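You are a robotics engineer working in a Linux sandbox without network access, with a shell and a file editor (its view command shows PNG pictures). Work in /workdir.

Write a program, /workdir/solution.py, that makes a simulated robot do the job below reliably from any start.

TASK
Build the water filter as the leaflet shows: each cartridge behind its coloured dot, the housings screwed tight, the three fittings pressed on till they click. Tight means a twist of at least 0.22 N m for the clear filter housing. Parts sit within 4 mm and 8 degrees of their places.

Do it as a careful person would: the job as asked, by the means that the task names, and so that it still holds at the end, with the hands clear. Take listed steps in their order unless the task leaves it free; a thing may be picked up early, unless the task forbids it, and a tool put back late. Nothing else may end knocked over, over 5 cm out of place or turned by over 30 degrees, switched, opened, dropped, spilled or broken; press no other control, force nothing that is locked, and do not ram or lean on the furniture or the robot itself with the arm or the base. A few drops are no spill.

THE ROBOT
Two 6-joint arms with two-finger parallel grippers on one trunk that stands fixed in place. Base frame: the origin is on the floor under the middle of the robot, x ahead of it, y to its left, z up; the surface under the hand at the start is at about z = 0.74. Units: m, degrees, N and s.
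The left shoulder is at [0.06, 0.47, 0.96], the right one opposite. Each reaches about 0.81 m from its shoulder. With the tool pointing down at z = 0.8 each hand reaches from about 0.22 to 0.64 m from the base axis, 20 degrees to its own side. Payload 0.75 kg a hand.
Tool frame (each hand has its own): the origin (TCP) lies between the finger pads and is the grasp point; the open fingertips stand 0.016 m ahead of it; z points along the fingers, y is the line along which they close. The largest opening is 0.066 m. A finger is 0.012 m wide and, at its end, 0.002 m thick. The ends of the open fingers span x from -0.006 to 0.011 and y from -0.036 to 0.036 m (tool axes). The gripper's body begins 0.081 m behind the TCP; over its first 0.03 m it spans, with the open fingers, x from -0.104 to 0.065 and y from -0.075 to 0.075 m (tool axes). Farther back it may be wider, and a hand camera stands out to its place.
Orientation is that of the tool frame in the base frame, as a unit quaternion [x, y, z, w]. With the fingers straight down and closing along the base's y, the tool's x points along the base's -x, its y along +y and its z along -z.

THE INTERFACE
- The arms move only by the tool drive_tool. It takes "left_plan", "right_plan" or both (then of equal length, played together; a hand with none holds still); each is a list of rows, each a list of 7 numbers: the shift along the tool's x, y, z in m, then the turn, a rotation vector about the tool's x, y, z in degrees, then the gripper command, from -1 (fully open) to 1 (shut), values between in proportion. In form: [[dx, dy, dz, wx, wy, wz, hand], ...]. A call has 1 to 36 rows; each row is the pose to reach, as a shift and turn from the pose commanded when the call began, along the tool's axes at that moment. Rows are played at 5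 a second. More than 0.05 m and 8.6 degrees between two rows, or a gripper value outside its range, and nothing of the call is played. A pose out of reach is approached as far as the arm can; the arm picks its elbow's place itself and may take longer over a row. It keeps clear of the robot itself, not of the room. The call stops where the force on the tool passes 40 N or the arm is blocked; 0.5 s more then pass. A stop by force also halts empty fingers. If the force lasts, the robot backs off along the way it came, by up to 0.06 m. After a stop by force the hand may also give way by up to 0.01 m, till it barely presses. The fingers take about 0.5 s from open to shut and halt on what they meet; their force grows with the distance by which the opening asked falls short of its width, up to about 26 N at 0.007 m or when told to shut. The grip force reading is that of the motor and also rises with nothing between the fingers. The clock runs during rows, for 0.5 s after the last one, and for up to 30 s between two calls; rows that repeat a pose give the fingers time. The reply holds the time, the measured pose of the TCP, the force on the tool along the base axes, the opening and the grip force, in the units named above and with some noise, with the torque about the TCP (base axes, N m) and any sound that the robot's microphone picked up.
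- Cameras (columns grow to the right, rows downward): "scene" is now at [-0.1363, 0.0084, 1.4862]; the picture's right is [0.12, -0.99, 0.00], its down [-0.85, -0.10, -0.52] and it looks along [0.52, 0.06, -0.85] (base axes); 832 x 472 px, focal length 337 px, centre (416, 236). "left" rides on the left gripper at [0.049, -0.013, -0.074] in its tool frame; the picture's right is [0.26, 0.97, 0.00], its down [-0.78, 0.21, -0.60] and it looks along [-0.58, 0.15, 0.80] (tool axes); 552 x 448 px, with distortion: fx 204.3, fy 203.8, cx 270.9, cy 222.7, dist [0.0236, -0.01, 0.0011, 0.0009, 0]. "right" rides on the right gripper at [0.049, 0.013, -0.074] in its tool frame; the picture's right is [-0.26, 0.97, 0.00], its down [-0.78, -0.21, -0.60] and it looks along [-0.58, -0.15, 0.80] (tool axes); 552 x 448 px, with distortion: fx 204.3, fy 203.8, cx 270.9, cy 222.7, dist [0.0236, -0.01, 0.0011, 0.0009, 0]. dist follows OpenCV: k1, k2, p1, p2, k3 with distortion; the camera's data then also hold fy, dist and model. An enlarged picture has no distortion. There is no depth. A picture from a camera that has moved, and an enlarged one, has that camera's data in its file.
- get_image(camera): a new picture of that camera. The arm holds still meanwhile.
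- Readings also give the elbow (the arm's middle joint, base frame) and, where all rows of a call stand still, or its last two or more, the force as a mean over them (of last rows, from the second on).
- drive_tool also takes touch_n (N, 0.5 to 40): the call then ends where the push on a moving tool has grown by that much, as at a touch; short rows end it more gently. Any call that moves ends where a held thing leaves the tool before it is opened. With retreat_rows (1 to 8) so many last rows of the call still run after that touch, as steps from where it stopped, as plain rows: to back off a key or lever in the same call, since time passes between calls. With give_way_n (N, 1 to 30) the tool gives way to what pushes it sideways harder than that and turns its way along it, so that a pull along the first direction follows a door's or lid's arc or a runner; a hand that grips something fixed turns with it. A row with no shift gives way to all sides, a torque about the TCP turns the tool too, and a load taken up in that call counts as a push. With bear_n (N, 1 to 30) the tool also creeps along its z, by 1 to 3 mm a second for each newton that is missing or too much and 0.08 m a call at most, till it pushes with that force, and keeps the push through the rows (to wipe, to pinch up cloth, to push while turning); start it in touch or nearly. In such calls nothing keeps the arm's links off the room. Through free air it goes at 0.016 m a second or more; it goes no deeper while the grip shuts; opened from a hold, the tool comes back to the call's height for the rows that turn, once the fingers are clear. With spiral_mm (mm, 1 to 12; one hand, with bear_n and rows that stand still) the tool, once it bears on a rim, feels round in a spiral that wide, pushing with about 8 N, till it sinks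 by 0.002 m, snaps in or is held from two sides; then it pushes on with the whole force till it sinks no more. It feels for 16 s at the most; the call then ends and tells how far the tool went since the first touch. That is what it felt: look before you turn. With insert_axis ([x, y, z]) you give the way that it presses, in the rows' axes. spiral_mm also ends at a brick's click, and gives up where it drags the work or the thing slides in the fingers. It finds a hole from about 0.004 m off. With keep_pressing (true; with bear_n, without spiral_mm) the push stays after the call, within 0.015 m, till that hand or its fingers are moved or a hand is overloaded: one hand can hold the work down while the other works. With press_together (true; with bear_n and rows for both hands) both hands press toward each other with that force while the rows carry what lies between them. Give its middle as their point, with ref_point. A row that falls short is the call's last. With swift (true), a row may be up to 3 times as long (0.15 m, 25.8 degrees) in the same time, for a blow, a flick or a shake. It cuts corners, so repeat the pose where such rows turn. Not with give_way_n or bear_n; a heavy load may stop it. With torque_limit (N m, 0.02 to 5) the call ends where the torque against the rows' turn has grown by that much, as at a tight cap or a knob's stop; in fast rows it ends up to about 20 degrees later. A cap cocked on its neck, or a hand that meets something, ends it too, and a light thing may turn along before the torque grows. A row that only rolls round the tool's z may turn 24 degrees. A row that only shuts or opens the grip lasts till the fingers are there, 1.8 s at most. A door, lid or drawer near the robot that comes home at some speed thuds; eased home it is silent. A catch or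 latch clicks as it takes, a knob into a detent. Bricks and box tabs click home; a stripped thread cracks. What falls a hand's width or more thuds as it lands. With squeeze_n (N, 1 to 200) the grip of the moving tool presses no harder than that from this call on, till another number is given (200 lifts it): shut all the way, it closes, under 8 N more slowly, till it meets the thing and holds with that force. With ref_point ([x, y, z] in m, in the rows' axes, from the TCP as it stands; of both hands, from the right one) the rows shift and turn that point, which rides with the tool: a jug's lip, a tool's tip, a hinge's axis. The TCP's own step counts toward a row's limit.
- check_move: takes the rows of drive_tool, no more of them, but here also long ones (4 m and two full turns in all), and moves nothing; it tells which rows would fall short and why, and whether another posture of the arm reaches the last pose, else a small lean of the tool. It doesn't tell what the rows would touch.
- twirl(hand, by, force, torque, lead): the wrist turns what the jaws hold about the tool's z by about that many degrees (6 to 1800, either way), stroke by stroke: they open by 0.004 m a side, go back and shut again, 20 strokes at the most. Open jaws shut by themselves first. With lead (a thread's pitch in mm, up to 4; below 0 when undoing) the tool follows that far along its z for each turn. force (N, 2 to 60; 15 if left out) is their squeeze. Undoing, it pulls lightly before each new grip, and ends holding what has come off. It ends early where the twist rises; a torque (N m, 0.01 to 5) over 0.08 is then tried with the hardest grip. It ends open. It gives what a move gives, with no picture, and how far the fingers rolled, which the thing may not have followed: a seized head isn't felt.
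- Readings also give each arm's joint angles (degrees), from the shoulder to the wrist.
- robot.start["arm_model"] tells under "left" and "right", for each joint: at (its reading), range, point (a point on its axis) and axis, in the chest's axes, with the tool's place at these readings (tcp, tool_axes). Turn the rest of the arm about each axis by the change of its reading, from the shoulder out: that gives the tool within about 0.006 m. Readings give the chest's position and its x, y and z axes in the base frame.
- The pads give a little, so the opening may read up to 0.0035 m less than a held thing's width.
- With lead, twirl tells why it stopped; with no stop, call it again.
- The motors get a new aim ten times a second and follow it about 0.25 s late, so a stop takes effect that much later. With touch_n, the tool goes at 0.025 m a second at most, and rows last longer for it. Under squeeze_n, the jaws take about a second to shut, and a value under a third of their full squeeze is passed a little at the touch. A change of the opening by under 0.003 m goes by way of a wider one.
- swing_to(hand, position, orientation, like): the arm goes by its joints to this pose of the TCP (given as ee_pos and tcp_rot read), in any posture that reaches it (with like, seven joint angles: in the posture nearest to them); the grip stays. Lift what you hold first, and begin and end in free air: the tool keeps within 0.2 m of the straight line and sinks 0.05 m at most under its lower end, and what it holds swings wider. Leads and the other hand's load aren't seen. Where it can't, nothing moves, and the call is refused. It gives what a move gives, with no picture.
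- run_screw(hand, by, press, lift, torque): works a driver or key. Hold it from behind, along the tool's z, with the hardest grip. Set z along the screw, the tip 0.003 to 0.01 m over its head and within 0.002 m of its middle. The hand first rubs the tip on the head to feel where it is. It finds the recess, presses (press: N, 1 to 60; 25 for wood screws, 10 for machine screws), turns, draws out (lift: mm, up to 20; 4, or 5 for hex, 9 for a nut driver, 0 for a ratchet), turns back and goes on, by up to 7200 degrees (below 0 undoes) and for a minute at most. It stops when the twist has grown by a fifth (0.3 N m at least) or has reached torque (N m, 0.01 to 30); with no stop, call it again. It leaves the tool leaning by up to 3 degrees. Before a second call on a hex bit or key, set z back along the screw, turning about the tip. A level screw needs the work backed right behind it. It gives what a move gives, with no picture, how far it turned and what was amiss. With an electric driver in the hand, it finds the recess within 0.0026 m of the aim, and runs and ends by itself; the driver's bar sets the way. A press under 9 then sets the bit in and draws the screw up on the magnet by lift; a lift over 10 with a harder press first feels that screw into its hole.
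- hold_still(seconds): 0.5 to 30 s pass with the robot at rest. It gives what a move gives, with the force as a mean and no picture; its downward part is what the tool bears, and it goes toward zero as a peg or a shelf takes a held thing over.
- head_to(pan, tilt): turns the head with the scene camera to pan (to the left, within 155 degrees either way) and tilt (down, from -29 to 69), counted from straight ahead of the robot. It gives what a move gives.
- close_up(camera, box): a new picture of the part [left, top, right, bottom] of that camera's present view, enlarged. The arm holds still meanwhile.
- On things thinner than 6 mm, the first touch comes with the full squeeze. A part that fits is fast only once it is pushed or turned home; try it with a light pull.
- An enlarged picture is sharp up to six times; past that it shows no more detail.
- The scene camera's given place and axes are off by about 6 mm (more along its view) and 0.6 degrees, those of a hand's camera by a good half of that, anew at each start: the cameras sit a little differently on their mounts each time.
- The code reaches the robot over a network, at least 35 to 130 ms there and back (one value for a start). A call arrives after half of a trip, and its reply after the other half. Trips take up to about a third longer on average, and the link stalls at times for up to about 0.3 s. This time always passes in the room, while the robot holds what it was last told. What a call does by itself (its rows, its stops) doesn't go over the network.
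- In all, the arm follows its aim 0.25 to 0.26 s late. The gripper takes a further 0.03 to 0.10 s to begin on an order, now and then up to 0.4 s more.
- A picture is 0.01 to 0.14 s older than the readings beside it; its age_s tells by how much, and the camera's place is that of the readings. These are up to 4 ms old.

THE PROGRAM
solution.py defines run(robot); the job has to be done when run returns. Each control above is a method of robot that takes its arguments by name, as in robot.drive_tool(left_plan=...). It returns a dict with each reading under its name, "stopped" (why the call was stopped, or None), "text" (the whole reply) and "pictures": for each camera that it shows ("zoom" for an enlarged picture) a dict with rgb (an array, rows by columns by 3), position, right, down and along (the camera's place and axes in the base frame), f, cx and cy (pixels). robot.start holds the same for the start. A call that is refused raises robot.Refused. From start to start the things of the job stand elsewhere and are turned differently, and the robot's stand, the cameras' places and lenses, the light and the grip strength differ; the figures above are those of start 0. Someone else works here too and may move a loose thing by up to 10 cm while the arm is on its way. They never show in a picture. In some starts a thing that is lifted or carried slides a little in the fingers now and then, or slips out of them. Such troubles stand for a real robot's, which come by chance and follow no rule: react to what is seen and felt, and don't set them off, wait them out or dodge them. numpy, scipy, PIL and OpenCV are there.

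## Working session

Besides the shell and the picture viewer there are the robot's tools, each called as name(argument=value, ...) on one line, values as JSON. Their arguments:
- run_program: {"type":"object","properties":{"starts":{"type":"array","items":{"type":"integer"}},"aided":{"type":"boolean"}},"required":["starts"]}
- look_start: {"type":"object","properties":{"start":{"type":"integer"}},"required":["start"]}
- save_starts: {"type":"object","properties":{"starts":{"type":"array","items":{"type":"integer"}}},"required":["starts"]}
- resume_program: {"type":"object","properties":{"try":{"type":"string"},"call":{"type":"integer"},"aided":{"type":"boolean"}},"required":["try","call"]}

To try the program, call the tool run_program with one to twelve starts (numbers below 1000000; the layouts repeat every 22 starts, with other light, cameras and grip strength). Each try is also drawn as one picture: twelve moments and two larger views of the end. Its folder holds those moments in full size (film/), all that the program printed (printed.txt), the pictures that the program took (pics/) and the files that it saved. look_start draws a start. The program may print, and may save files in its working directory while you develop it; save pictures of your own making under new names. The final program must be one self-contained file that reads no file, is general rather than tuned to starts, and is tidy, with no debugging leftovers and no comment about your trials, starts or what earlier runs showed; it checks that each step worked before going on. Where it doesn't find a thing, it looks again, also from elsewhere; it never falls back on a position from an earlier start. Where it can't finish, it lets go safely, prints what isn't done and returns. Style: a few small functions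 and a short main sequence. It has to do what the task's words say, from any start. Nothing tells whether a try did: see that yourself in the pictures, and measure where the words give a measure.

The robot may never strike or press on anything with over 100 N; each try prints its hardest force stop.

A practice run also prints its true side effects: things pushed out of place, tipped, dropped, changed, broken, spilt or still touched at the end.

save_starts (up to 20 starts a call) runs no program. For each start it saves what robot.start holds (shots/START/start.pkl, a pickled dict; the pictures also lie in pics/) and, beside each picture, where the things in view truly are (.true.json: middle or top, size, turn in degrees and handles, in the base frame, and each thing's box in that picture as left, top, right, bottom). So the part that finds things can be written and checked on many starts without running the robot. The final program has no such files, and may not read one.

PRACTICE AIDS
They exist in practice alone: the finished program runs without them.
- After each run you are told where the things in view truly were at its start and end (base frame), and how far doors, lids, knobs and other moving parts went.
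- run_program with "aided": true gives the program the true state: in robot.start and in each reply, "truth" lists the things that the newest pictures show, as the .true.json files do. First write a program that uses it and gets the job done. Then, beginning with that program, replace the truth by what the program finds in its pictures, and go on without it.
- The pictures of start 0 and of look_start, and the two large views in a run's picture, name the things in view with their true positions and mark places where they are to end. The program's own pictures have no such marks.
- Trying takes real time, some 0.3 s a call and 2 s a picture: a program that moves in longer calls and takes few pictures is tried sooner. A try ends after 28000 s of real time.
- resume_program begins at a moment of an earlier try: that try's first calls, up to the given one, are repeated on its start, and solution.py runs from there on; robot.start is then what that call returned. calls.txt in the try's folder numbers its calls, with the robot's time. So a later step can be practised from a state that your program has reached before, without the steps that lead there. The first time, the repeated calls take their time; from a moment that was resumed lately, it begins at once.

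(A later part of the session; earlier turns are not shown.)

run_program(starts=[132,133,135,136,139,140,143,144,147,148,149,150])

```text
start 132: the program ran to its end; ended at 1461 s after 892 calls; force stops 0; side effects: none; picture: runs/036_start132/film.png
truly, at the start (base frame, m): water filter base middle [0.507, 0.076, 0.767], turned -89.0 degrees; orange sealing ring middle [0.347, 0.318, 0.743], turned 85.0 degrees; white cartridge middle [0.546, 0.245, 0.79], turned 0.0 degrees; blue end piece middle [0.315, 0.142, 0.746], turned 149.0 degrees; orange sealing ring middle [0.302, 0.236, 0.743], turned 93.0 degrees; black cartridge middle [0.42, 0.304, 0.79], turned 93.0 degrees; blue end piece middle [0.285, -0.016, 0.746], turned 125.0 degrees; orange sealing ring middle [0.311, 0.068, 0.743], turned 18.0 degrees; green cartridge middle [0.539, 0.34, 0.79], turned 69.0 degrees; blue end piece middle [0.388, 0.069, 0.746], turned 65.0 degrees; clear filter housing middle [0.529, -0.134, 0.802], turned -172.0 degrees; clear filter housing middle [0.504, -0.244, 0.802], turned 126.0 degrees; clear filter housing middle [0.369, -0.066, 0.802], turned 66.0 degrees; grey inlet elbow middle [0.382, 0.153, 0.755], turned 144.0 degrees; red flow knob middle [0.386, -0.185, 0.75], turned -17.0 degrees; swan neck spout middle [0.3, -0.173, 0.81], turned -85.0 degrees
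truly, at the end (base frame, m): water filter base middle [0.497, 0.064, 0.767], turned -92.0 degrees; orange sealing ring middle [0.517, -0.02, 0.771], turned -17.0 degrees; white cartridge middle [0.521, 0.146, 0.834], turned -81.0 degrees; blue end piece middle [0.521, 0.147, 0.884], turned 146.0 degrees; orange sealing ring middle [0.519, 0.064, 0.771], turned -110.0 degrees; black cartridge middle [0.519, 0.064, 0.834], turned -20.0 degrees; blue end piece middle [0.516, -0.02, 0.884], turned 173.0 degrees; orange sealing ring middle [0.521, 0.146, 0.771], turned 177.0 degrees; green cartridge middle [0.516, -0.02, 0.834], turned 162.0 degrees; blue end piece middle [0.519, 0.064, 0.884], turned 74.0 degrees; clear filter housing middle [0.521, 0.146, 0.836], turned 135.0 degrees; clear filter housing middle [0.516, -0.02, 0.836], turned -162.0 degrees; clear filter housing middle [0.519, 0.063, 0.836], turned 63.0 degrees; grey inlet elbow middle [0.458, 0.172, 0.783], turned -94.0 degrees; red flow knob middle [0.454, 0.025, 0.778], turned -158.0 degrees; swan neck spout middle [0.451, -0.057, 0.838], turned -93.0 degrees
setback: the ring is not where it was
done: install the ring
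done: install the ring
done: install the ring
done: install the black cartridge
done: install the white cartridge
done: install the green cartridge
done: install the end piece
done: install the end piece
done: install the end piece
done: install the housing
done: screw the housing
setback: the part has slipped out of the fingers
done: install the housing
done: screw the housing
done: install the housing
done: screw the housing
done: install the elbow
done: install the knob
done: install the spout
The water filter is built.

start 133: the program ran to its end; ended at 1541 s after 976 calls; force stops 0; side effects: wr leaflet was pushed out of place; picture: runs/036_start133/film.png
truly, at the start (base frame, m): water filter base middle [0.495, -0.04, 0.767], turned -90.0 degrees; orange sealing ring middle [0.3, 0.228, 0.743], turned -122.0 degrees; white cartridge middle [0.512, 0.126, 0.79], turned 95.0 degrees; blue end piece middle [0.382, 0.079, 0.746], turned 171.0 degrees; orange sealing ring middle [0.305, 0.093, 0.743], turned -53.0 degrees; black cartridge middle [0.417, 0.241, 0.79], turned 88.0 degrees; blue end piece middle [0.405, 0.162, 0.746], turned 133.0 degrees; orange sealing ring middle [0.291, 0.001, 0.743], turned 80.0 degrees; green cartridge middle [0.493, 0.208, 0.79], turned 87.0 degrees; blue end piece middle [0.361, -0.162, 0.746], turned 53.0 degrees; clear filter housing middle [0.523, -0.258, 0.802], turned 82.0 degrees; clear filter housing middle [0.324, -0.273, 0.802], turned 65.0 degrees; clear filter housing middle [0.426, -0.252, 0.802], turned 127.0 degrees; grey inlet elbow middle [0.37, 0.017, 0.755], turned 147.0 degrees; red flow knob middle [0.334, -0.1, 0.75], turned 0.0 degrees; swan neck spout middle [0.648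, -0.321, 0.81], turned 129.0 degrees
truly, at the end (base frame, m): water filter base middle [0.495, -0.04, 0.767], turned -89.0 degrees; orange sealing ring middle [0.519, -0.121, 0.771], turned 170.0 degrees; white cartridge middle [0.515, 0.044, 0.834], turned 127.0 degrees; blue end piece middle [0.518, -0.039, 0.884], turned 155.0 degrees; orange sealing ring middle [0.515, 0.044, 0.771], turned -72.0 degrees; black cartridge middle [0.518, -0.039, 0.834], turned 0.0 degrees; blue end piece middle [0.515, 0.043, 0.884], turned -137.0 degrees; orange sealing ring middle [0.518, -0.039, 0.771], turned 41.0 degrees; green cartridge middle [0.519, -0.122, 0.834], turned 38.0 degrees; blue end piece middle [0.52, -0.122, 0.884], turned 124.0 degrees; clear filter housing middle [0.517, -0.039, 0.836], turned 6.0 degrees; clear filter housing middle [0.519, -0.122, 0.836], turned -58.0 degrees; clear filter housing middle [0.515, 0.044, 0.836], turned 122.0 degrees; grey inlet elbow middle [0.451, 0.066, 0.783], turned -89.0 degrees; red flow knob middle [0.454, -0.081, 0.778], turned 21.0 degrees; swan neck spout middle [0.457, -0.163, 0.838], turned -87.0 degrees
done: install the ring
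done: install the ring
done: install the ring
done: install the black cartridge
done: install the white cartridge
done: install the green cartridge
done: install the end piece
done: install the end piece
done: install the end piece
done: install the housing
done: screw the housing
done: install the housing
done: screw the housing
done: install the housing
done: screw the housing
done: install the elbow
done: install the knob
setback: the spout has slipped
done: install the spout
The water filter is built.

start 135: the program ran to its end; ended at 1481 s after 1001 calls; force stops 0; side effects: none; picture: runs/036_start135/film.png
truly, at the start (base frame, m): water filter base middle [0.579, -0.135, 0.767], turned -92.0 degrees; orange sealing ring middle [0.394, 0.125, 0.743], turned -18.0 degrees; white cartridge middle [0.609, 0.059, 0.79], turned 94.0 degrees; blue end piece middle [0.537, 0.034, 0.746], turned 101.0 degrees; orange sealing ring middle [0.446, 0.03, 0.743], turned 17.0 degrees; black cartridge middle [0.5, 0.107, 0.79], turned 95.0 degrees; orange sealing ring middle [0.399, -0.08, 0.743], turned 100.0 degrees; green cartridge middle [0.639, 0.132, 0.79], turned 41.0 degrees; blue end piece middle [0.463, -0.037, 0.746], turned -83.0 degrees; clear filter housing middle [0.585, -0.311, 0.802], turned 87.0 degrees; clear filter housing middle [0.617, -0.435, 0.802], turned 110.0 degrees; clear filter housing middle [0.458, -0.246, 0.802], turned 115.0 degrees; grey inlet elbow middle [0.361, 0.057, 0.755], turned 157.0 degrees; red flow knob middle [0.395, -0.171, 0.75], turned -67.0 degrees; swan neck spout middle [0.43, -0.354, 0.81], turned 8.0 degrees; nylon wheel middle [0.475, -0.52, 0.745], turned 90.0 degrees
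truly, at the end (base frame, m): water filter base middle [0.579, -0.13, 0.767], turned -93.0 degrees; orange sealing ring middle [0.597, -0.213, 0.771], turned -122.0 degrees; white cartridge middle [0.604, -0.048, 0.834], turned 52.0 degrees; blue end piece middle [0.597, -0.213, 0.884], turned 117.0 degrees; orange sealing ring middle [0.605, -0.048, 0.771], turned -6.0 degrees; black cartridge middle [0.601, -0.13, 0.834], turned 130.0 degrees; blue end piece middle [0.605, -0.048, 0.884], turned -55.0 degrees; orange sealing ring middle [0.602, -0.131, 0.771], turned 17.0 degrees; green cartridge middle [0.597, -0.213, 0.834], turned 8.0 degrees; blue end piece middle [0.601, -0.13, 0.884], turned -106.0 degrees; clear filter housing middle [0.598, -0.213, 0.836], turned 95.0 degrees; clear filter housing middle [0.601, -0.131, 0.836], turned 88.0 degrees; clear filter housing middle [0.605, -0.048, 0.836], turned 156.0 degrees; grey inlet elbow middle [0.542, -0.021, 0.783], turned -95.0 degrees; red flow knob middle [0.536, -0.168, 0.778], turned 131.0 degrees; swan neck spout middle [0.532, -0.25, 0.838], turned -92.0 degrees
done: install the ring
done: install the ring
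done: install the ring
done: install the black cartridge
done: install the white cartridge
done: install the green cartridge
done: install the end piece
done: install the end piece
done: install the end piece
done: install the housing
done: screw the housing
done: install the housing
done: screw the housing
done: install the housing
done: screw the housing
done: install the elbow
done: install the knob
done: install the spout
The water filter is built.

start 136: the program ran to its end; ended at 1386 s after 903 calls; force stops 0; side effects: none; picture: runs/036_start136/film.png
truly, at the start (base frame, m): water filter base middle [0.507, 0.043, 0.767], turned -89.0 degrees; orange sealing ring middle [0.339, 0.329, 0.743], turned 107.0 degrees; white cartridge middle [0.486, 0.277, 0.79], turned 114.0 degrees; blue end piece middle [0.389, 0.241, 0.746], turned -164.0 degrees; orange sealing ring middle [0.298, 0.227, 0.743], turned 108.0 degrees; black cartridge middle [0.433, 0.347, 0.79], turned 86.0 degrees; blue end piece middle [0.281, -0.039, 0.746], turned -143.0 degrees; orange sealing ring middle [0.325, 0.107, 0.743], turned 71.0 degrees; green cartridge middle [0.518, 0.339, 0.79], turned -122.0 degrees; blue end piece middle [0.355, -0.229, 0.746], turned -141.0 degrees; clear filter housing middle [0.532, -0.132, 0.802], turned 82.0 degrees; clear filter housing middle [0.507, -0.24, 0.802], turned 121.0 degrees; clear filter housing middle [0.368, -0.121, 0.802], turned 72.0 degrees; grey inlet elbow middle [0.351, 0.028, 0.755], turned -131.0 degrees; red flow knob middle [0.397, 0.141, 0.75], turned 81.0 degrees; swan neck spout middle [0.293, -0.144, 0.81], turned -92.0 degrees
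truly, at the end (base frame, m): water filter base middle [0.504, 0.045, 0.767], turned -88.0 degrees; orange sealing ring middle [0.529, -0.036, 0.771], turned -35.0 degrees; white cartridge middle [0.522, 0.129, 0.834], turned 26.0 degrees; blue end piece middle [0.522, 0.129, 0.884], turned -172.0 degrees; orange sealing ring middle [0.523, 0.128, 0.771], turned 100.0 degrees; black cartridge middle [0.525, 0.046, 0.834], turned 59.0 degrees; blue end piece middle [0.525, 0.046, 0.884], turned -52.0 degrees; orange sealing ring middle [0.527, 0.046, 0.771], turned 179.0 degrees; green cartridge middle [0.529, -0.036, 0.834], turned 170.0 degrees; blue end piece middle [0.529, -0.036, 0.884], turned 121.0 degrees; clear filter housing middle [0.529, -0.037, 0.836], turned 74.0 degrees; clear filter housing middle [0.522, 0.129, 0.836], turned 158.0 degrees; clear filter housing middle [0.526, 0.046, 0.836], turned 113.0 degrees; grey inlet elbow middle [0.457, 0.151, 0.783], turned -90.0 degrees; red flow knob middle [0.464, 0.003, 0.778], turned 43.0 degrees; swan neck spout middle [0.468, -0.079, 0.838], turned -86.0 degrees
done: install the ring
done: install the ring
done: install the ring
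done: install the black cartridge
done: install the white cartridge
done: install the green cartridge
done: install the end piece
done: install the end piece
done: install the end piece
done: install the housing
done: screw the housing
done: install the housing
done: screw the housing
done: install the housing
done: screw the housing
done: install the elbow
done: install the knob
setback: the spout does not sit right
done: install the spout
The water filter is built.

start 139: the program ran to its end; ended at 1972 s after 1429 calls; force stops 0; side effects: none; picture: runs/036_start139/film.png
truly, at the start (base frame, m): water filter base middle [0.448, -0.006, 0.767], turned -89.0 degrees; orange sealing ring middle [0.359, 0.241, 0.743], turned -2.0 degrees; white cartridge middle [0.443, 0.187, 0.79], turned -123.0 degrees; blue end piece middle [0.234, -0.005, 0.746], turned -7.0 degrees; orange sealing ring middle [0.267, 0.266, 0.743], turned 5.0 degrees; black cartridge middle [0.374, 0.171, 0.79], turned 74.0 degrees; blue end piece middle [0.251, 0.047, 0.746], turned 82.0 degrees; orange sealing ring middle [0.247, 0.126, 0.743], turned 80.0 degrees; green cartridge middle [0.434, 0.28, 0.79], turned 124.0 degrees; blue end piece middle [0.342, -0.019, 0.746], turned 84.0 degrees; clear filter housing middle [0.476, -0.197, 0.802], turned 89.0 degrees; clear filter housing middle [0.45, -0.297, 0.802], turned 78.0 degrees; clear filter housing middle [0.308, -0.089, 0.802], turned 106.0 degrees; grey inlet elbow middle [0.381, -0.292, 0.755], turned -151.0 degrees; red flow knob middle [0.313, -0.283, 0.75], turned -115.0 degrees; swan neck spout middle [0.26, -0.223, 0.81], turned -95.0 degrees
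truly, at the end (base frame, m): water filter base middle [0.448, -0.007, 0.767], turned -89.0 degrees; orange sealing ring middle [0.359, 0.241, 0.743], turned -2.0 degrees; white cartridge middle [0.443, 0.187, 0.79], turned -123.0 degrees; blue end piece middle [0.234, -0.005, 0.746], turned -7.0 degrees; orange sealing ring middle [0.334, 0.101, 0.743], turned -35.0 degrees; black cartridge middle [0.374, 0.171, 0.79], turned 74.0 degrees; blue end piece middle [0.251, 0.047, 0.746], turned 82.0 degrees; orange sealing ring middle [0.454, -0.002, 0.781], turned -146.0 degrees; green cartridge middle [0.434, 0.28, 0.79], turned 124.0 degrees; blue end piece middle [0.342, -0.019, 0.746], turned 84.0 degrees; clear filter housing middle [0.476, -0.197, 0.802], turned 89.0 degrees; clear filter housing middle [0.45, -0.297, 0.802], turned 78.0 degrees; clear filter housing middle [0.308, -0.089, 0.802], turned 106.0 degrees; grey inlet elbow middle [0.381, -0.292, 0.755], turned -151.0 degrees; red flow knob middle [0.313, -0.283, 0.75], turned -115.0 degrees; swan neck spout middle [0.26, -0.223, 0.81], turned -95.0 degrees
setback: the part has slipped out of the fingers
setback: the ring does not go home
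setback: the ring does not go home
setback: the ring does not go home
setback: the ring does not go home
setback: the ring does not go home
setback: the ring does not go home
setback: the ring does not go home
setback: the ring does not go home
setback: the ring does not go home
Not done: could not install the ring
Still to be fitted: ring, end piece, housing, ring, end piece, housing, ring, end piece, housing, white cartridge, black cartridge, green cartridge, elbow, knob, spout

start 140: the program ran to its end; ended at 1451 s after 905 calls; force stops 0; side effects: none; picture: runs/036_start140/film.png
truly, at the start (base frame, m): water filter base middle [0.504, -0.131, 0.767], turned -89.0 degrees; orange sealing ring middle [0.345, 0.107, 0.743], turned 87.0 degrees; white cartridge middle [0.5, 0.049, 0.79], turned -144.0 degrees; blue end piece middle [0.413, 0.033, 0.746], turned -157.0 degrees; orange sealing ring middle [0.331, 0.028, 0.743], turned 92.0 degrees; black cartridge middle [0.436, 0.126, 0.79], turned 72.0 degrees; blue end piece middle [0.396, -0.085, 0.746], turned 81.0 degrees; orange sealing ring middle [0.316, -0.092, 0.743], turned -45.0 degrees; green cartridge middle [0.606, 0.113, 0.79], turned 101.0 degrees; blue end piece middle [0.403, -0.182, 0.746], turned 108.0 degrees; clear filter housing middle [0.522, -0.333, 0.802], turned 96.0 degrees; clear filter housing middle [0.413, -0.408, 0.802], turned 99.0 degrees; clear filter housing middle [0.403, -0.318, 0.802], turned 91.0 degrees; grey inlet elbow middle [0.334, -0.204, 0.755], turned -73.0 degrees; red flow knob middle [0.279, -0.213, 0.75], turned -16.0 degrees; swan neck spout middle [0.308, -0.399, 0.81], turned 131.0 degrees
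truly, at the end (base frame, m): water filter base middle [0.499, -0.133, 0.767], turned -86.0 degrees; orange sealing ring middle [0.527, -0.214, 0.771], turned -17.0 degrees; white cartridge middle [0.515, -0.049, 0.834], turned 166.0 degrees; blue end piece middle [0.515, -0.048, 0.884], turned 165.0 degrees; orange sealing ring middle [0.515, -0.048, 0.771], turned 76.0 degrees; black cartridge middle [0.521, -0.131, 0.834], turned 116.0 degrees; blue end piece middle [0.521, -0.13, 0.884], turned 65.0 degrees; orange sealing ring middle [0.521, -0.132, 0.771], turned -49.0 degrees; green cartridge middle [0.527, -0.213, 0.834], turned 45.0 degrees; blue end piece middle [0.528, -0.213, 0.884], turned 100.0 degrees; clear filter housing middle [0.521, -0.131, 0.836], turned 114.0 degrees; clear filter housing middle [0.527, -0.214, 0.836], turned 135.0 degrees; clear filter housing middle [0.515, -0.048, 0.836], turned -133.0 degrees; grey inlet elbow middle [0.449, -0.029, 0.783], turned -88.0 degrees; red flow knob middle [0.46, -0.176, 0.778], turned 158.0 degrees; swan neck spout middle [0.467, -0.258, 0.838], turned -84.0 degrees
done: install the ring
done: install the ring
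done: install the ring
done: install the black cartridge
done: install the white cartridge
done: install the green cartridge
done: install the end piece
done: install the end piece
done: install the end piece
done: install the housing
done: screw the housing
done: install the housing
done: screw the housing
done: install the housing
done: screw the housing
done: install the elbow
done: install the knob
done: install the spout
The water filter is built.

start 143: the program ran to its end; ended at 1347 s after 868 calls; force stops 0; side effects: none; picture: runs/036_start143/film.png
truly, at the start (base frame, m): water filter base middle [0.489, -0.089, 0.767], turned -89.0 degrees; orange sealing ring middle [0.323, 0.177, 0.743], turned -71.0 degrees; white cartridge middle [0.514, 0.089, 0.79], turned 94.0 degrees; blue end piece middle [0.418, 0.1, 0.746], turned 67.0 degrees; orange sealing ring middle [0.26, 0.018, 0.743], turned 95.0 degrees; black cartridge middle [0.398, 0.16, 0.79], turned -177.0 degrees; blue end piece middle [0.332, 0.087, 0.746], turned 179.0 degrees; orange sealing ring middle [0.358, 0.016, 0.743], turned 127.0 degrees; green cartridge middle [0.467, 0.18, 0.79], turned 57.0 degrees; blue end piece middle [0.281, -0.233, 0.746], turned -21.0 degrees; clear filter housing middle [0.52, -0.28, 0.802], turned 89.0 degrees; clear filter housing middle [0.345, -0.361, 0.802], turned 60.0 degrees; clear filter housing middle [0.351, -0.235, 0.802], turned 67.0 degrees; grey inlet elbow middle [0.278, -0.061, 0.755], turned 55.0 degrees; red flow knob middle [0.307, -0.157, 0.75], turned 157.0 degrees; swan neck spout middle [0.44, -0.364, 0.81], turned 104.0 degrees
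truly, at the end (base frame, m): water filter base middle [0.491, -0.088, 0.767], turned -88.0 degrees; orange sealing ring middle [0.516, -0.169, 0.771], turned -179.0 degrees; white cartridge middle [0.511, -0.004, 0.834], turned 26.0 degrees; blue end piece middle [0.511, -0.004, 0.884], turned 139.0 degrees; orange sealing ring middle [0.511, -0.004, 0.771], turned 6.0 degrees; black cartridge middle [0.514, -0.087, 0.834], turned 95.0 degrees; blue end piece middle [0.514, -0.087, 0.884], turned 160.0 degrees; orange sealing ring middle [0.514, -0.087, 0.771], turned 109.0 degrees; green cartridge middle [0.516, -0.17, 0.834], turned 28.0 degrees; blue end piece middle [0.516, -0.17, 0.884], turned -30.0 degrees; clear filter housing middle [0.513, -0.087, 0.836], turned 41.0 degrees; clear filter housing middle [0.516, -0.17, 0.836], turned 80.0 degrees; clear filter housing middle [0.51, -0.004, 0.836], turned -72.0 degrees; grey inlet elbow middle [0.446, 0.018, 0.783], turned -89.0 degrees; red flow knob middle [0.45, -0.129, 0.778], turned -32.0 degrees; swan neck spout middle [0.454, -0.211, 0.838], turned -87.0 degrees
done: install the ring
done: install the ring
done: install the ring
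done: install the black cartridge
done: install the white cartridge
done: install the green cartridge
done: install the end piece
done: install the end piece
done: install the end piece
done: install the housing
done: screw the housing
done: install the housing
done: screw the housing
done: install the housing
done: screw the housing
done: install the elbow
done: install the knob
done: install the spout
The water filter is built.

start 144: the program ran to its end; ended at 1320 s after 835 calls; force stops 0; side effects: none; picture: runs/036_start144/film.png
truly, at the start (base frame, m): water filter base middle [0.495, 0.01, 0.767], turned -90.0 degrees; orange sealing ring middle [0.297, 0.273, 0.743], turned 4.0 degrees; white cartridge middle [0.524, 0.175, 0.79], turned 98.0 degrees; blue end piece middle [0.311, 0.084, 0.746], turned 106.0 degrees; orange sealing ring middle [0.346, 0.186, 0.743], turned 79.0 degrees; black cartridge middle [0.393, 0.274, 0.79], turned 104.0 degrees; blue end piece middle [0.431, 0.172, 0.746], turned 101.0 degrees; orange sealing ring middle [0.266, -0.145, 0.743], turned 131.0 degrees; green cartridge middle [0.595, 0.265, 0.79], turned 119.0 degrees; blue end piece middle [0.378, -0.06, 0.746], turned 144.0 degrees; clear filter housing middle [0.525, -0.171, 0.802], turned 20.0 degrees; clear filter housing middle [0.563, -0.285, 0.802], turned 56.0 degrees; clear filter housing middle [0.379, -0.146, 0.802], turned 91.0 degrees; grey inlet elbow middle [0.318, -0.049, 0.755], turned 4.0 degrees; red flow knob middle [0.425, -0.217, 0.75], turned 151.0 degrees; swan neck spout middle [0.3, -0.263, 0.81], turned -141.0 degrees
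truly, at the end (base frame, m): water filter base middle [0.496, 0.011, 0.767], turned -90.0 degrees; orange sealing ring middle [0.518, 0.094, 0.771], turned -16.0 degrees; white cartridge middle [0.517, 0.094, 0.834], turned 97.0 degrees; blue end piece middle [0.517, 0.094, 0.884], turned 36.0 degrees; orange sealing ring middle [0.518, 0.011, 0.771], turned -31.0 degrees; black cartridge middle [0.518, 0.011, 0.834], turned -16.0 degrees; blue end piece middle [0.518, 0.011, 0.884], turned 171.0 degrees; orange sealing ring middle [0.518, -0.071, 0.771], turned -149.0 degrees; green cartridge middle [0.518, -0.072, 0.834], turned 179.0 degrees; blue end piece middle [0.518, -0.072, 0.884], turned -145.0 degrees; clear filter housing middle [0.518, -0.072, 0.836], turned 20.0 degrees; clear filter housing middle [0.518, 0.094, 0.836], turned 102.0 degrees; clear filter housing middle [0.518, 0.011, 0.836], turned 168.0 degrees; grey inlet elbow middle [0.454, 0.118, 0.783], turned -91.0 degrees; red flow knob middle [0.454, -0.029, 0.778], turned -159.0 degrees; swan neck spout middle [0.453, -0.112, 0.838], turned -93.0 degrees
done: install the ring
done: install the ring
done: install the ring
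done: install the black cartridge
done: install the white cartridge
done: install the green cartridge
done: install the end piece
done: install the end piece
done: install the end piece
done: install the housing
done: screw the housing
done: install the housing
done: screw the housing
done: install the housing
done: screw the housing
done: install the elbow
done: install the knob
done: install the spout
The water filter is built.

start 147: the program ran to its end; ended at 3035 s after 1503 calls; force stops 0; side effects: wf bowl1 on the floor; picture: runs/036_start147/film.png
truly, at the start (base frame, m): water filter base middle [0.495, -0.04, 0.767], turned -90.0 degrees; orange sealing ring middle [0.275, 0.222, 0.743], turned 58.0 degrees; white cartridge middle [0.519, 0.122, 0.79], turned 89.0 degrees; blue end piece middle [0.438, 0.168, 0.746], turned 46.0 degrees; orange sealing ring middle [0.304, 0.11, 0.743], turned -153.0 degrees; black cartridge middle [0.371, 0.233, 0.79], turned 94.0 degrees; blue end piece middle [0.658, 0.233, 0.746], turned -29.0 degrees; orange sealing ring middle [0.313, 0.023, 0.743], turned -174.0 degrees; green cartridge middle [0.5, 0.199, 0.79], turned 108.0 degrees; blue end piece middle [0.257, -0.154, 0.746], turned -3.0 degrees; clear filter housing middle [0.536, -0.247, 0.802], turned 99.0 degrees; clear filter housing middle [0.383, -0.291, 0.802], turned 77.0 degrees; clear filter housing middle [0.337, -0.159, 0.802], turned 90.0 degrees; grey inlet elbow middle [0.336, -0.063, 0.755], turned -47.0 degrees; red flow knob middle [0.293, -0.304, 0.75], turned -79.0 degrees; swan neck spout middle [0.394, 0.023, 0.81], turned -72.0 degrees
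truly, at the end (base frame, m): water filter base middle [0.495, -0.039, 0.767], turned -89.0 degrees; orange sealing ring middle [0.518, -0.121, 0.771], turned -41.0 degrees; white cartridge middle [0.516, 0.044, 0.834], turned 119.0 degrees; blue end piece middle [0.517, -0.039, 0.884], turned -43.0 degrees; orange sealing ring middle [0.517, 0.044, 0.771], turned 178.0 degrees; black cartridge middle [0.517, -0.039, 0.834], turned -15.0 degrees; blue end piece middle [0.516, 0.043, 0.884], turned -38.0 degrees; orange sealing ring middle [0.517, -0.039, 0.771], turned 165.0 degrees; green cartridge middle [0.517, -0.122, 0.834], turned -4.0 degrees; blue end piece middle [0.517, -0.122, 0.884], turned -163.0 degrees; clear filter housing middle [0.517, -0.039, 0.836], turned 121.0 degrees; clear filter housing middle [0.516, 0.044, 0.836], turned 6.0 degrees; grey inlet elbow middle [0.336, -0.063, 0.755], turned -47.0 degrees; red flow knob middle [0.293, -0.304, 0.75], turned -79.0 degrees; swan neck spout middle [0.394, 0.023, 0.81], turned -72.0 degrees; nylon wheel middle [0.307, -0.49, 0.745], turned 90.0 degrees
done: install the ring
done: install the ring
done: install the ring
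done: install the black cartridge
done: install the white cartridge
done: install the green cartridge
done: install the end piece
done: install the end piece
done: install the end piece
setback: the part has slipped out of the fingers
done: install the housing
done: screw the housing
setback: the part has slipped out of the fingers
done: install the housing
done: screw the housing
setback: no housing is to be seen
setback: no housing is to be seen
setback: no housing is to be seen
setback: no housing is to be seen
setback: no housing is to be seen
setback: no housing is to be seen
setback: no housing is to be seen
setback: no housing is to be seen
setback: no housing is to be seen
setback: no housing is to be seen
Not done: could not install the housing
Still to be fitted: housing, elbow, knob, spout

start 148: the program ran to its end; ended at 1400 s after 862 calls; force stops 0; side effects: none; picture: runs/036_start148/film.png
truly, at the start (base frame, m): water filter base middle [0.52, 0.011, 0.767], turned -89.0 degrees; orange sealing ring middle [0.419, 0.265, 0.743], turned -95.0 degrees; white cartridge middle [0.465, 0.188, 0.79], turned 119.0 degrees; blue end piece middle [0.529, 0.179, 0.746], turned -177.0 degrees; orange sealing ring middle [0.367, 0.163, 0.743], turned 98.0 degrees; black cartridge middle [0.501, 0.258, 0.79], turned 31.0 degrees; blue end piece middle [0.588, 0.198, 0.746], turned 96.0 degrees; orange sealing ring middle [0.38, 0.003, 0.743], turned -99.0 degrees; green cartridge middle [0.65, 0.268, 0.79], turned 87.0 degrees; blue end piece middle [0.364, 0.071, 0.746], turned 88.0 degrees; clear filter housing middle [0.573, -0.202, 0.802], turned 92.0 degrees; clear filter housing middle [0.522, -0.29, 0.802], turned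 86.0 degrees; clear filter housing middle [0.441, -0.167, 0.802], turned 83.0 degrees; grey inlet elbow middle [0.405, -0.243, 0.755], turned -45.0 degrees; red flow knob middle [0.324, -0.247, 0.75], turned 104.0 degrees; swan neck spout middle [0.341, -0.126, 0.81], turned -37.0 degrees
truly, at the end (base frame, m): water filter base middle [0.52, 0.013, 0.767], turned -88.0 degrees; orange sealing ring middle [0.545, -0.069, 0.771], turned -93.0 degrees; white cartridge middle [0.54, 0.096, 0.834], turned 110.0 degrees; blue end piece middle [0.54, 0.096, 0.884], turned -174.0 degrees; orange sealing ring middle [0.543, 0.013, 0.771], turned 1.0 degrees; black cartridge middle [0.542, 0.014, 0.834], turned 92.0 degrees; blue end piece middle [0.544, -0.069, 0.884], turned 57.0 degrees; orange sealing ring middle [0.541, 0.096, 0.771], turned -77.0 degrees; green cartridge middle [0.545, -0.069, 0.834], turned 149.0 degrees; blue end piece middle [0.542, 0.014, 0.884], turned 20.0 degrees; clear filter housing middle [0.545, -0.07, 0.836], turned 95.0 degrees; clear filter housing middle [0.542, 0.013, 0.836], turned 33.0 degrees; clear filter housing middle [0.54, 0.096, 0.836], turned -149.0 degrees; grey inlet elbow middle [0.475, 0.119, 0.783], turned -89.0 degrees; red flow knob middle [0.48, -0.028, 0.778], turned -64.0 degrees; swan neck spout middle [0.481, -0.111, 0.838], turned -91.0 degrees
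done: install the ring
done: install the ring
done: install the ring
done: install the black cartridge
done: install the white cartridge
done: install the green cartridge
done: install the end piece
done: install the end piece
done: install the end piece
done: install the housing
done: screw the housing
setback: the filter base is not where it was
done: install the housing
done: screw the housing
done: install the housing
done: screw the housing
done: install the elbow
done: install the knob
done: install the spout
The water filter is built.

start 149: the program ran to its end; ended at 1681 s after 1023 calls; force stops 0; side effects: none; picture: runs/036_start149/film.png
truly, at the start (base frame, m): water filter base middle [0.597, -0.089, 0.767], turned -90.0 degrees; orange sealing ring middle [0.4, 0.169, 0.743], turned 52.0 degrees; white cartridge middle [0.57, 0.087, 0.79], turned 81.0 degrees; blue end piece middle [0.441, -0.155, 0.746], turned 110.0 degrees; orange sealing ring middle [0.425, 0.068, 0.743], turned 89.0 degrees; black cartridge middle [0.514, 0.106, 0.79], turned -173.0 degrees; blue end piece middle [0.624, 0.093, 0.746], turned 173.0 degrees; orange sealing ring middle [0.402, -0.025, 0.743], turned 179.0 degrees; green cartridge middle [0.603, 0.157, 0.79], turned -57.0 degrees; blue end piece middle [0.361, -0.153, 0.746], turned 89.0 degrees; clear filter housing middle [0.631, -0.278, 0.802], turned 98.0 degrees; clear filter housing middle [0.542, -0.366, 0.802], turned 114.0 degrees; clear filter housing middle [0.527, -0.27, 0.802], turned 85.0 degrees; grey inlet elbow middle [0.489, -0.015, 0.755], turned -112.0 degrees; red flow knob middle [0.414, -0.383, 0.75], turned 32.0 degrees; swan neck spout middle [0.421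, -0.299, 0.81], turned 37.0 degrees
truly, at the end (base frame, m): water filter base middle [0.596, -0.085, 0.767], turned -88.0 degrees; orange sealing ring middle [0.615, -0.002, 0.771], turned 135.0 degrees; white cartridge middle [0.615, -0.001, 0.834], turned -2.0 degrees; blue end piece middle [0.619, -0.084, 0.884], turned -177.0 degrees; orange sealing ring middle [0.621, -0.166, 0.771], turned 32.0 degrees; black cartridge middle [0.618, -0.084, 0.834], turned 169.0 degrees; blue end piece middle [0.622, -0.166, 0.884], turned 75.0 degrees; orange sealing ring middle [0.618, -0.083, 0.771], turned -118.0 degrees; green cartridge middle [0.621, -0.166, 0.834], turned -75.0 degrees; blue end piece middle [0.615, -0.001, 0.884], turned 169.0 degrees; clear filter housing middle [0.621, -0.167, 0.836], turned 111.0 degrees; clear filter housing middle [0.618, -0.084, 0.836], turned 14.0 degrees; clear filter housing middle [0.615, -0.001, 0.836], turned 76.0 degrees; grey inlet elbow middle [0.55, 0.021, 0.783], turned -91.0 degrees; red flow knob middle [0.555, -0.126, 0.778], turned -105.0 degrees; swan neck spout middle [0.559, -0.208, 0.838], turned -87.0 degrees
done: install the ring
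done: install the ring
done: install the ring
done: install the black cartridge
done: install the white cartridge
done: install the green cartridge
done: install the end piece
done: install the end piece
done: install the end piece
done: install the housing
done: screw the housing
done: install the housing
done: screw the housing
done: install the housing
done: screw the housing
done: install the elbow
done: install the knob
done: install the spout
The water filter is built.

start 150: the program ran to its end; ended at 1393 s after 895 calls; force stops 0; side effects: none; picture: runs/036_start150/film.png
truly, at the start (base frame, m): water filter base middle [0.538, 0.028, 0.767], turned -91.0 degrees; orange sealing ring middle [0.359, 0.285, 0.743], turned 175.0 degrees; white cartridge middle [0.547, 0.205, 0.79], turned 61.0 degrees; blue end piece middle [0.721, 0.279, 0.746], turned -161.0 degrees; orange sealing ring middle [0.455, 0.203, 0.743], turned 92.0 degrees; black cartridge middle [0.453, 0.279, 0.79], turned 55.0 degrees; blue end piece middle [0.391, 0.008, 0.746], turned 61.0 degrees; orange sealing ring middle [0.358, 0.095, 0.743], turned 79.0 degrees; green cartridge middle [0.573, 0.267, 0.79], turned 82.0 degrees; blue end piece middle [0.427, -0.158, 0.746], turned 30.0 degrees; clear filter housing middle [0.569, -0.173, 0.802], turned 77.0 degrees; clear filter housing middle [0.572, -0.295, 0.802], turned 83.0 degrees; clear filter housing middle [0.412, -0.065, 0.802], turned 117.0 degrees; grey inlet elbow middle [0.335, 0.004, 0.755], turned -26.0 degrees; red flow knob middle [0.398, -0.233, 0.75], turned -155.0 degrees; swan neck spout middle [0.479, -0.234, 0.81], turned -33.0 degrees
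truly, at the end (base frame, m): water filter base middle [0.539, 0.029, 0.767], turned -91.0 degrees; orange sealing ring middle [0.56, -0.053, 0.771], turned 49.0 degrees; white cartridge middle [0.562, 0.112, 0.834], turned -1.0 degrees; blue end piece middle [0.562, 0.112, 0.884], turned -112.0 degrees; orange sealing ring middle [0.563, 0.111, 0.771], turned -9.0 degrees; black cartridge middle [0.562, 0.029, 0.834], turned -47.0 degrees; blue end piece middle [0.562, 0.029, 0.884], turned 140.0 degrees; orange sealing ring middle [0.562, 0.029, 0.771], turned -2.0 degrees; green cartridge middle [0.56, -0.054, 0.834], turned 1.0 degrees; blue end piece middle [0.561, -0.054, 0.884], turned 48.0 degrees; clear filter housing middle [0.56, -0.054, 0.836], turned 126.0 degrees; clear filter housing middle [0.562, 0.112, 0.836], turned 133.0 degrees; clear filter housing middle [0.561, 0.029, 0.836], turned 122.0 degrees; grey inlet elbow middle [0.499, 0.137, 0.783], turned -92.0 degrees; red flow knob middle [0.497, -0.01, 0.778], turned -105.0 degrees; swan neck spout middle [0.497, -0.093, 0.838], turned -87.0 degrees
done: install the ring
done: install the ring
done: install the ring
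done: install the black cartridge
done: install the white cartridge
done: install the green cartridge
done: install the end piece
done: install the end piece
done: install the end piece
done: install the housing
done: screw the housing
done: install the housing
done: screw the housing
done: install the housing
done: screw the housing
done: install the elbow
done: install the knob
done: install the spout
The water filter is built.
```

```bash
cd /workdir; ls runs | tail -16; ls runs/036_start133 runs/036_start133/film; tail -130 runs/036_start133/calls.txt | cut -c1-170
```

```text
033_start124
033_start125
033_start127
033_start129
036_start132
036_start133
036_start135
036_start136
036_start139
036_start140
036_start143
036_start144
036_start147
036_start148
036_start149
036_start150
runs/036_start133:
calls.txt
film
film.png
pics
printed.txt
solution.py

runs/036_start133/film:
00_0s.png
01_42s.png
02_91s.png
03_149s.png
04_233s.png
05_359s.png
06_551s.png
07_683s.png
08_842s.png
09_1043s.png
10_1287s.png
11_1541s.png
845 1295.6 s close_up
846 1299.4 s drive_tool
847 1302.1 s drive_tool
848 1303.0 s drive_tool
849 1305.2 s drive_tool
850 1305.3 s close_up
851 1306.9 s close_up
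852 1309.6 s drive_tool
853 1311.4 s swing_to
854 1312.3 s drive_tool
855 1312.4 s close_up
856 1313.5 s drive_tool
857 1315.7 s swing_to
858 1318.7 s drive_tool
859 1318.7 s close_up
860 1320.5 s drive_tool
861 1320.6 s close_up
862 1322.0 s drive_tool
863 1323.8 s drive_tool
864 1325.5 s drive_tool
865 1326.5 s drive_tool
866 1326.5 s close_up
867 1328.4 s drive_tool
868 1329.5 s drive_tool
869 1330.6 s swing_to
870 1331.7 s drive_tool
871 1331.8 s close_up
872 1333.9 s drive_tool
873 1333.9 s close_up
874 1337.2 s drive_tool
875 1338.6 s drive_tool
876 1340.4 s drive_tool
877 1343.8 s drive_tool
878 1344.7 s drive_tool
879 1346.7 s drive_tool
880 1346.8 s close_up
881 1348.4 s close_up
882 1350.7 s drive_tool
883 1352.7 s swing_to
884 1353.7 s drive_tool
885 1353.7 s close_up
886 1361.0 s drive_tool
887 1363.9 s swing_to
888 1366.0 s drive_tool
889 1366.0 s close_up
890 1369.8 s drive_tool
891 1371.2 s drive_tool
892 1371.2 s close_up
893 1373.9 s drive_tool
894 1375.2 s drive_tool
895 1376.2 s drive_tool
896 1376.2 s close_up
897 1378.7 s drive_tool
898 1380.9 s drive_tool
899 1389.1 s drive_tool
900 1390.4 s drive_tool
901 1392.8 s drive_tool
902 1392.8 s close_up
903 1395.7 s drive_tool
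904 1397.0 s drive_tool
905 1404.8 s drive_tool
906 1408.2 s drive_tool
907 1409.4 s drive_tool
908 1409.4 s close_up
909 1413.7 s drive_tool
910 1415.4 s drive_tool
911 1416.4 s drive_tool
912 1419.7 s drive_tool
913 1420.7 s drive_tool
914 1422.7 s drive_tool
915 1424.9 s swing_to
916 1425.9 s drive_tool
917 1425.9 s close_up
918 1427.8 s close_up
919 1428.0 s close_up
920 1458.0 s close_up
921 1461.1 s drive_tool
922 1463.3 s swing_to
923 1466.0 s drive_tool
924 1466.1 s close_up
925 1467.9 s drive_tool
926 1469.7 s drive_tool
927 1469.7 s close_up
928 1471.3 s drive_tool
929 1472.3 s drive_tool
930 1472.4 s close_up
931 1474.1 s drive_tool
932 1475.8 s drive_tool
933 1479.2 s swing_to
934 1481.4 s drive_tool
935 1481.5 s close_up
936 1483.0 s drive_tool
937 1484.8 s drive_tool
938 1485.7 s drive_tool
939 1489.0 s drive_tool
940 1490.7 s drive_tool
941 1492.5 s swing_to
942 1493.5 s drive_tool
943 1493.6 s close_up
944 1495.3 s drive_tool
945 1497.8 s swing_to
946 1499.1 s drive_tool
947 1499.2 s close_up
948 1501.8 s drive_tool
949 1504.0 s drive_tool
950 1506.1 s drive_tool
951 1506.2 s close_up
952 1507.9 s drive_tool
953 1508.8 s drive_tool
954 1508.9 s close_up
955 1510.7 s drive_tool
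956 1511.8 s drive_tool
957 1513.1 s swing_to
958 1514.1 s drive_tool
959 1514.1 s close_up
960 1517.9 s drive_tool
961 1518.0 s close_up
962 1521.6 s drive_tool
963 1522.6 s drive_tool
964 1524.3 s drive_tool
965 1525.7 s drive_tool
966 1528.5 s drive_tool
967 1529.5 s drive_tool
968 1532.7 s drive_tool
969 1533.7 s drive_tool
970 1535.7 s swing_to
971 1536.7 s drive_tool
972 1536.7 s close_up
973 1538.5 s close_up
974 1541.0 s drive_tool
```

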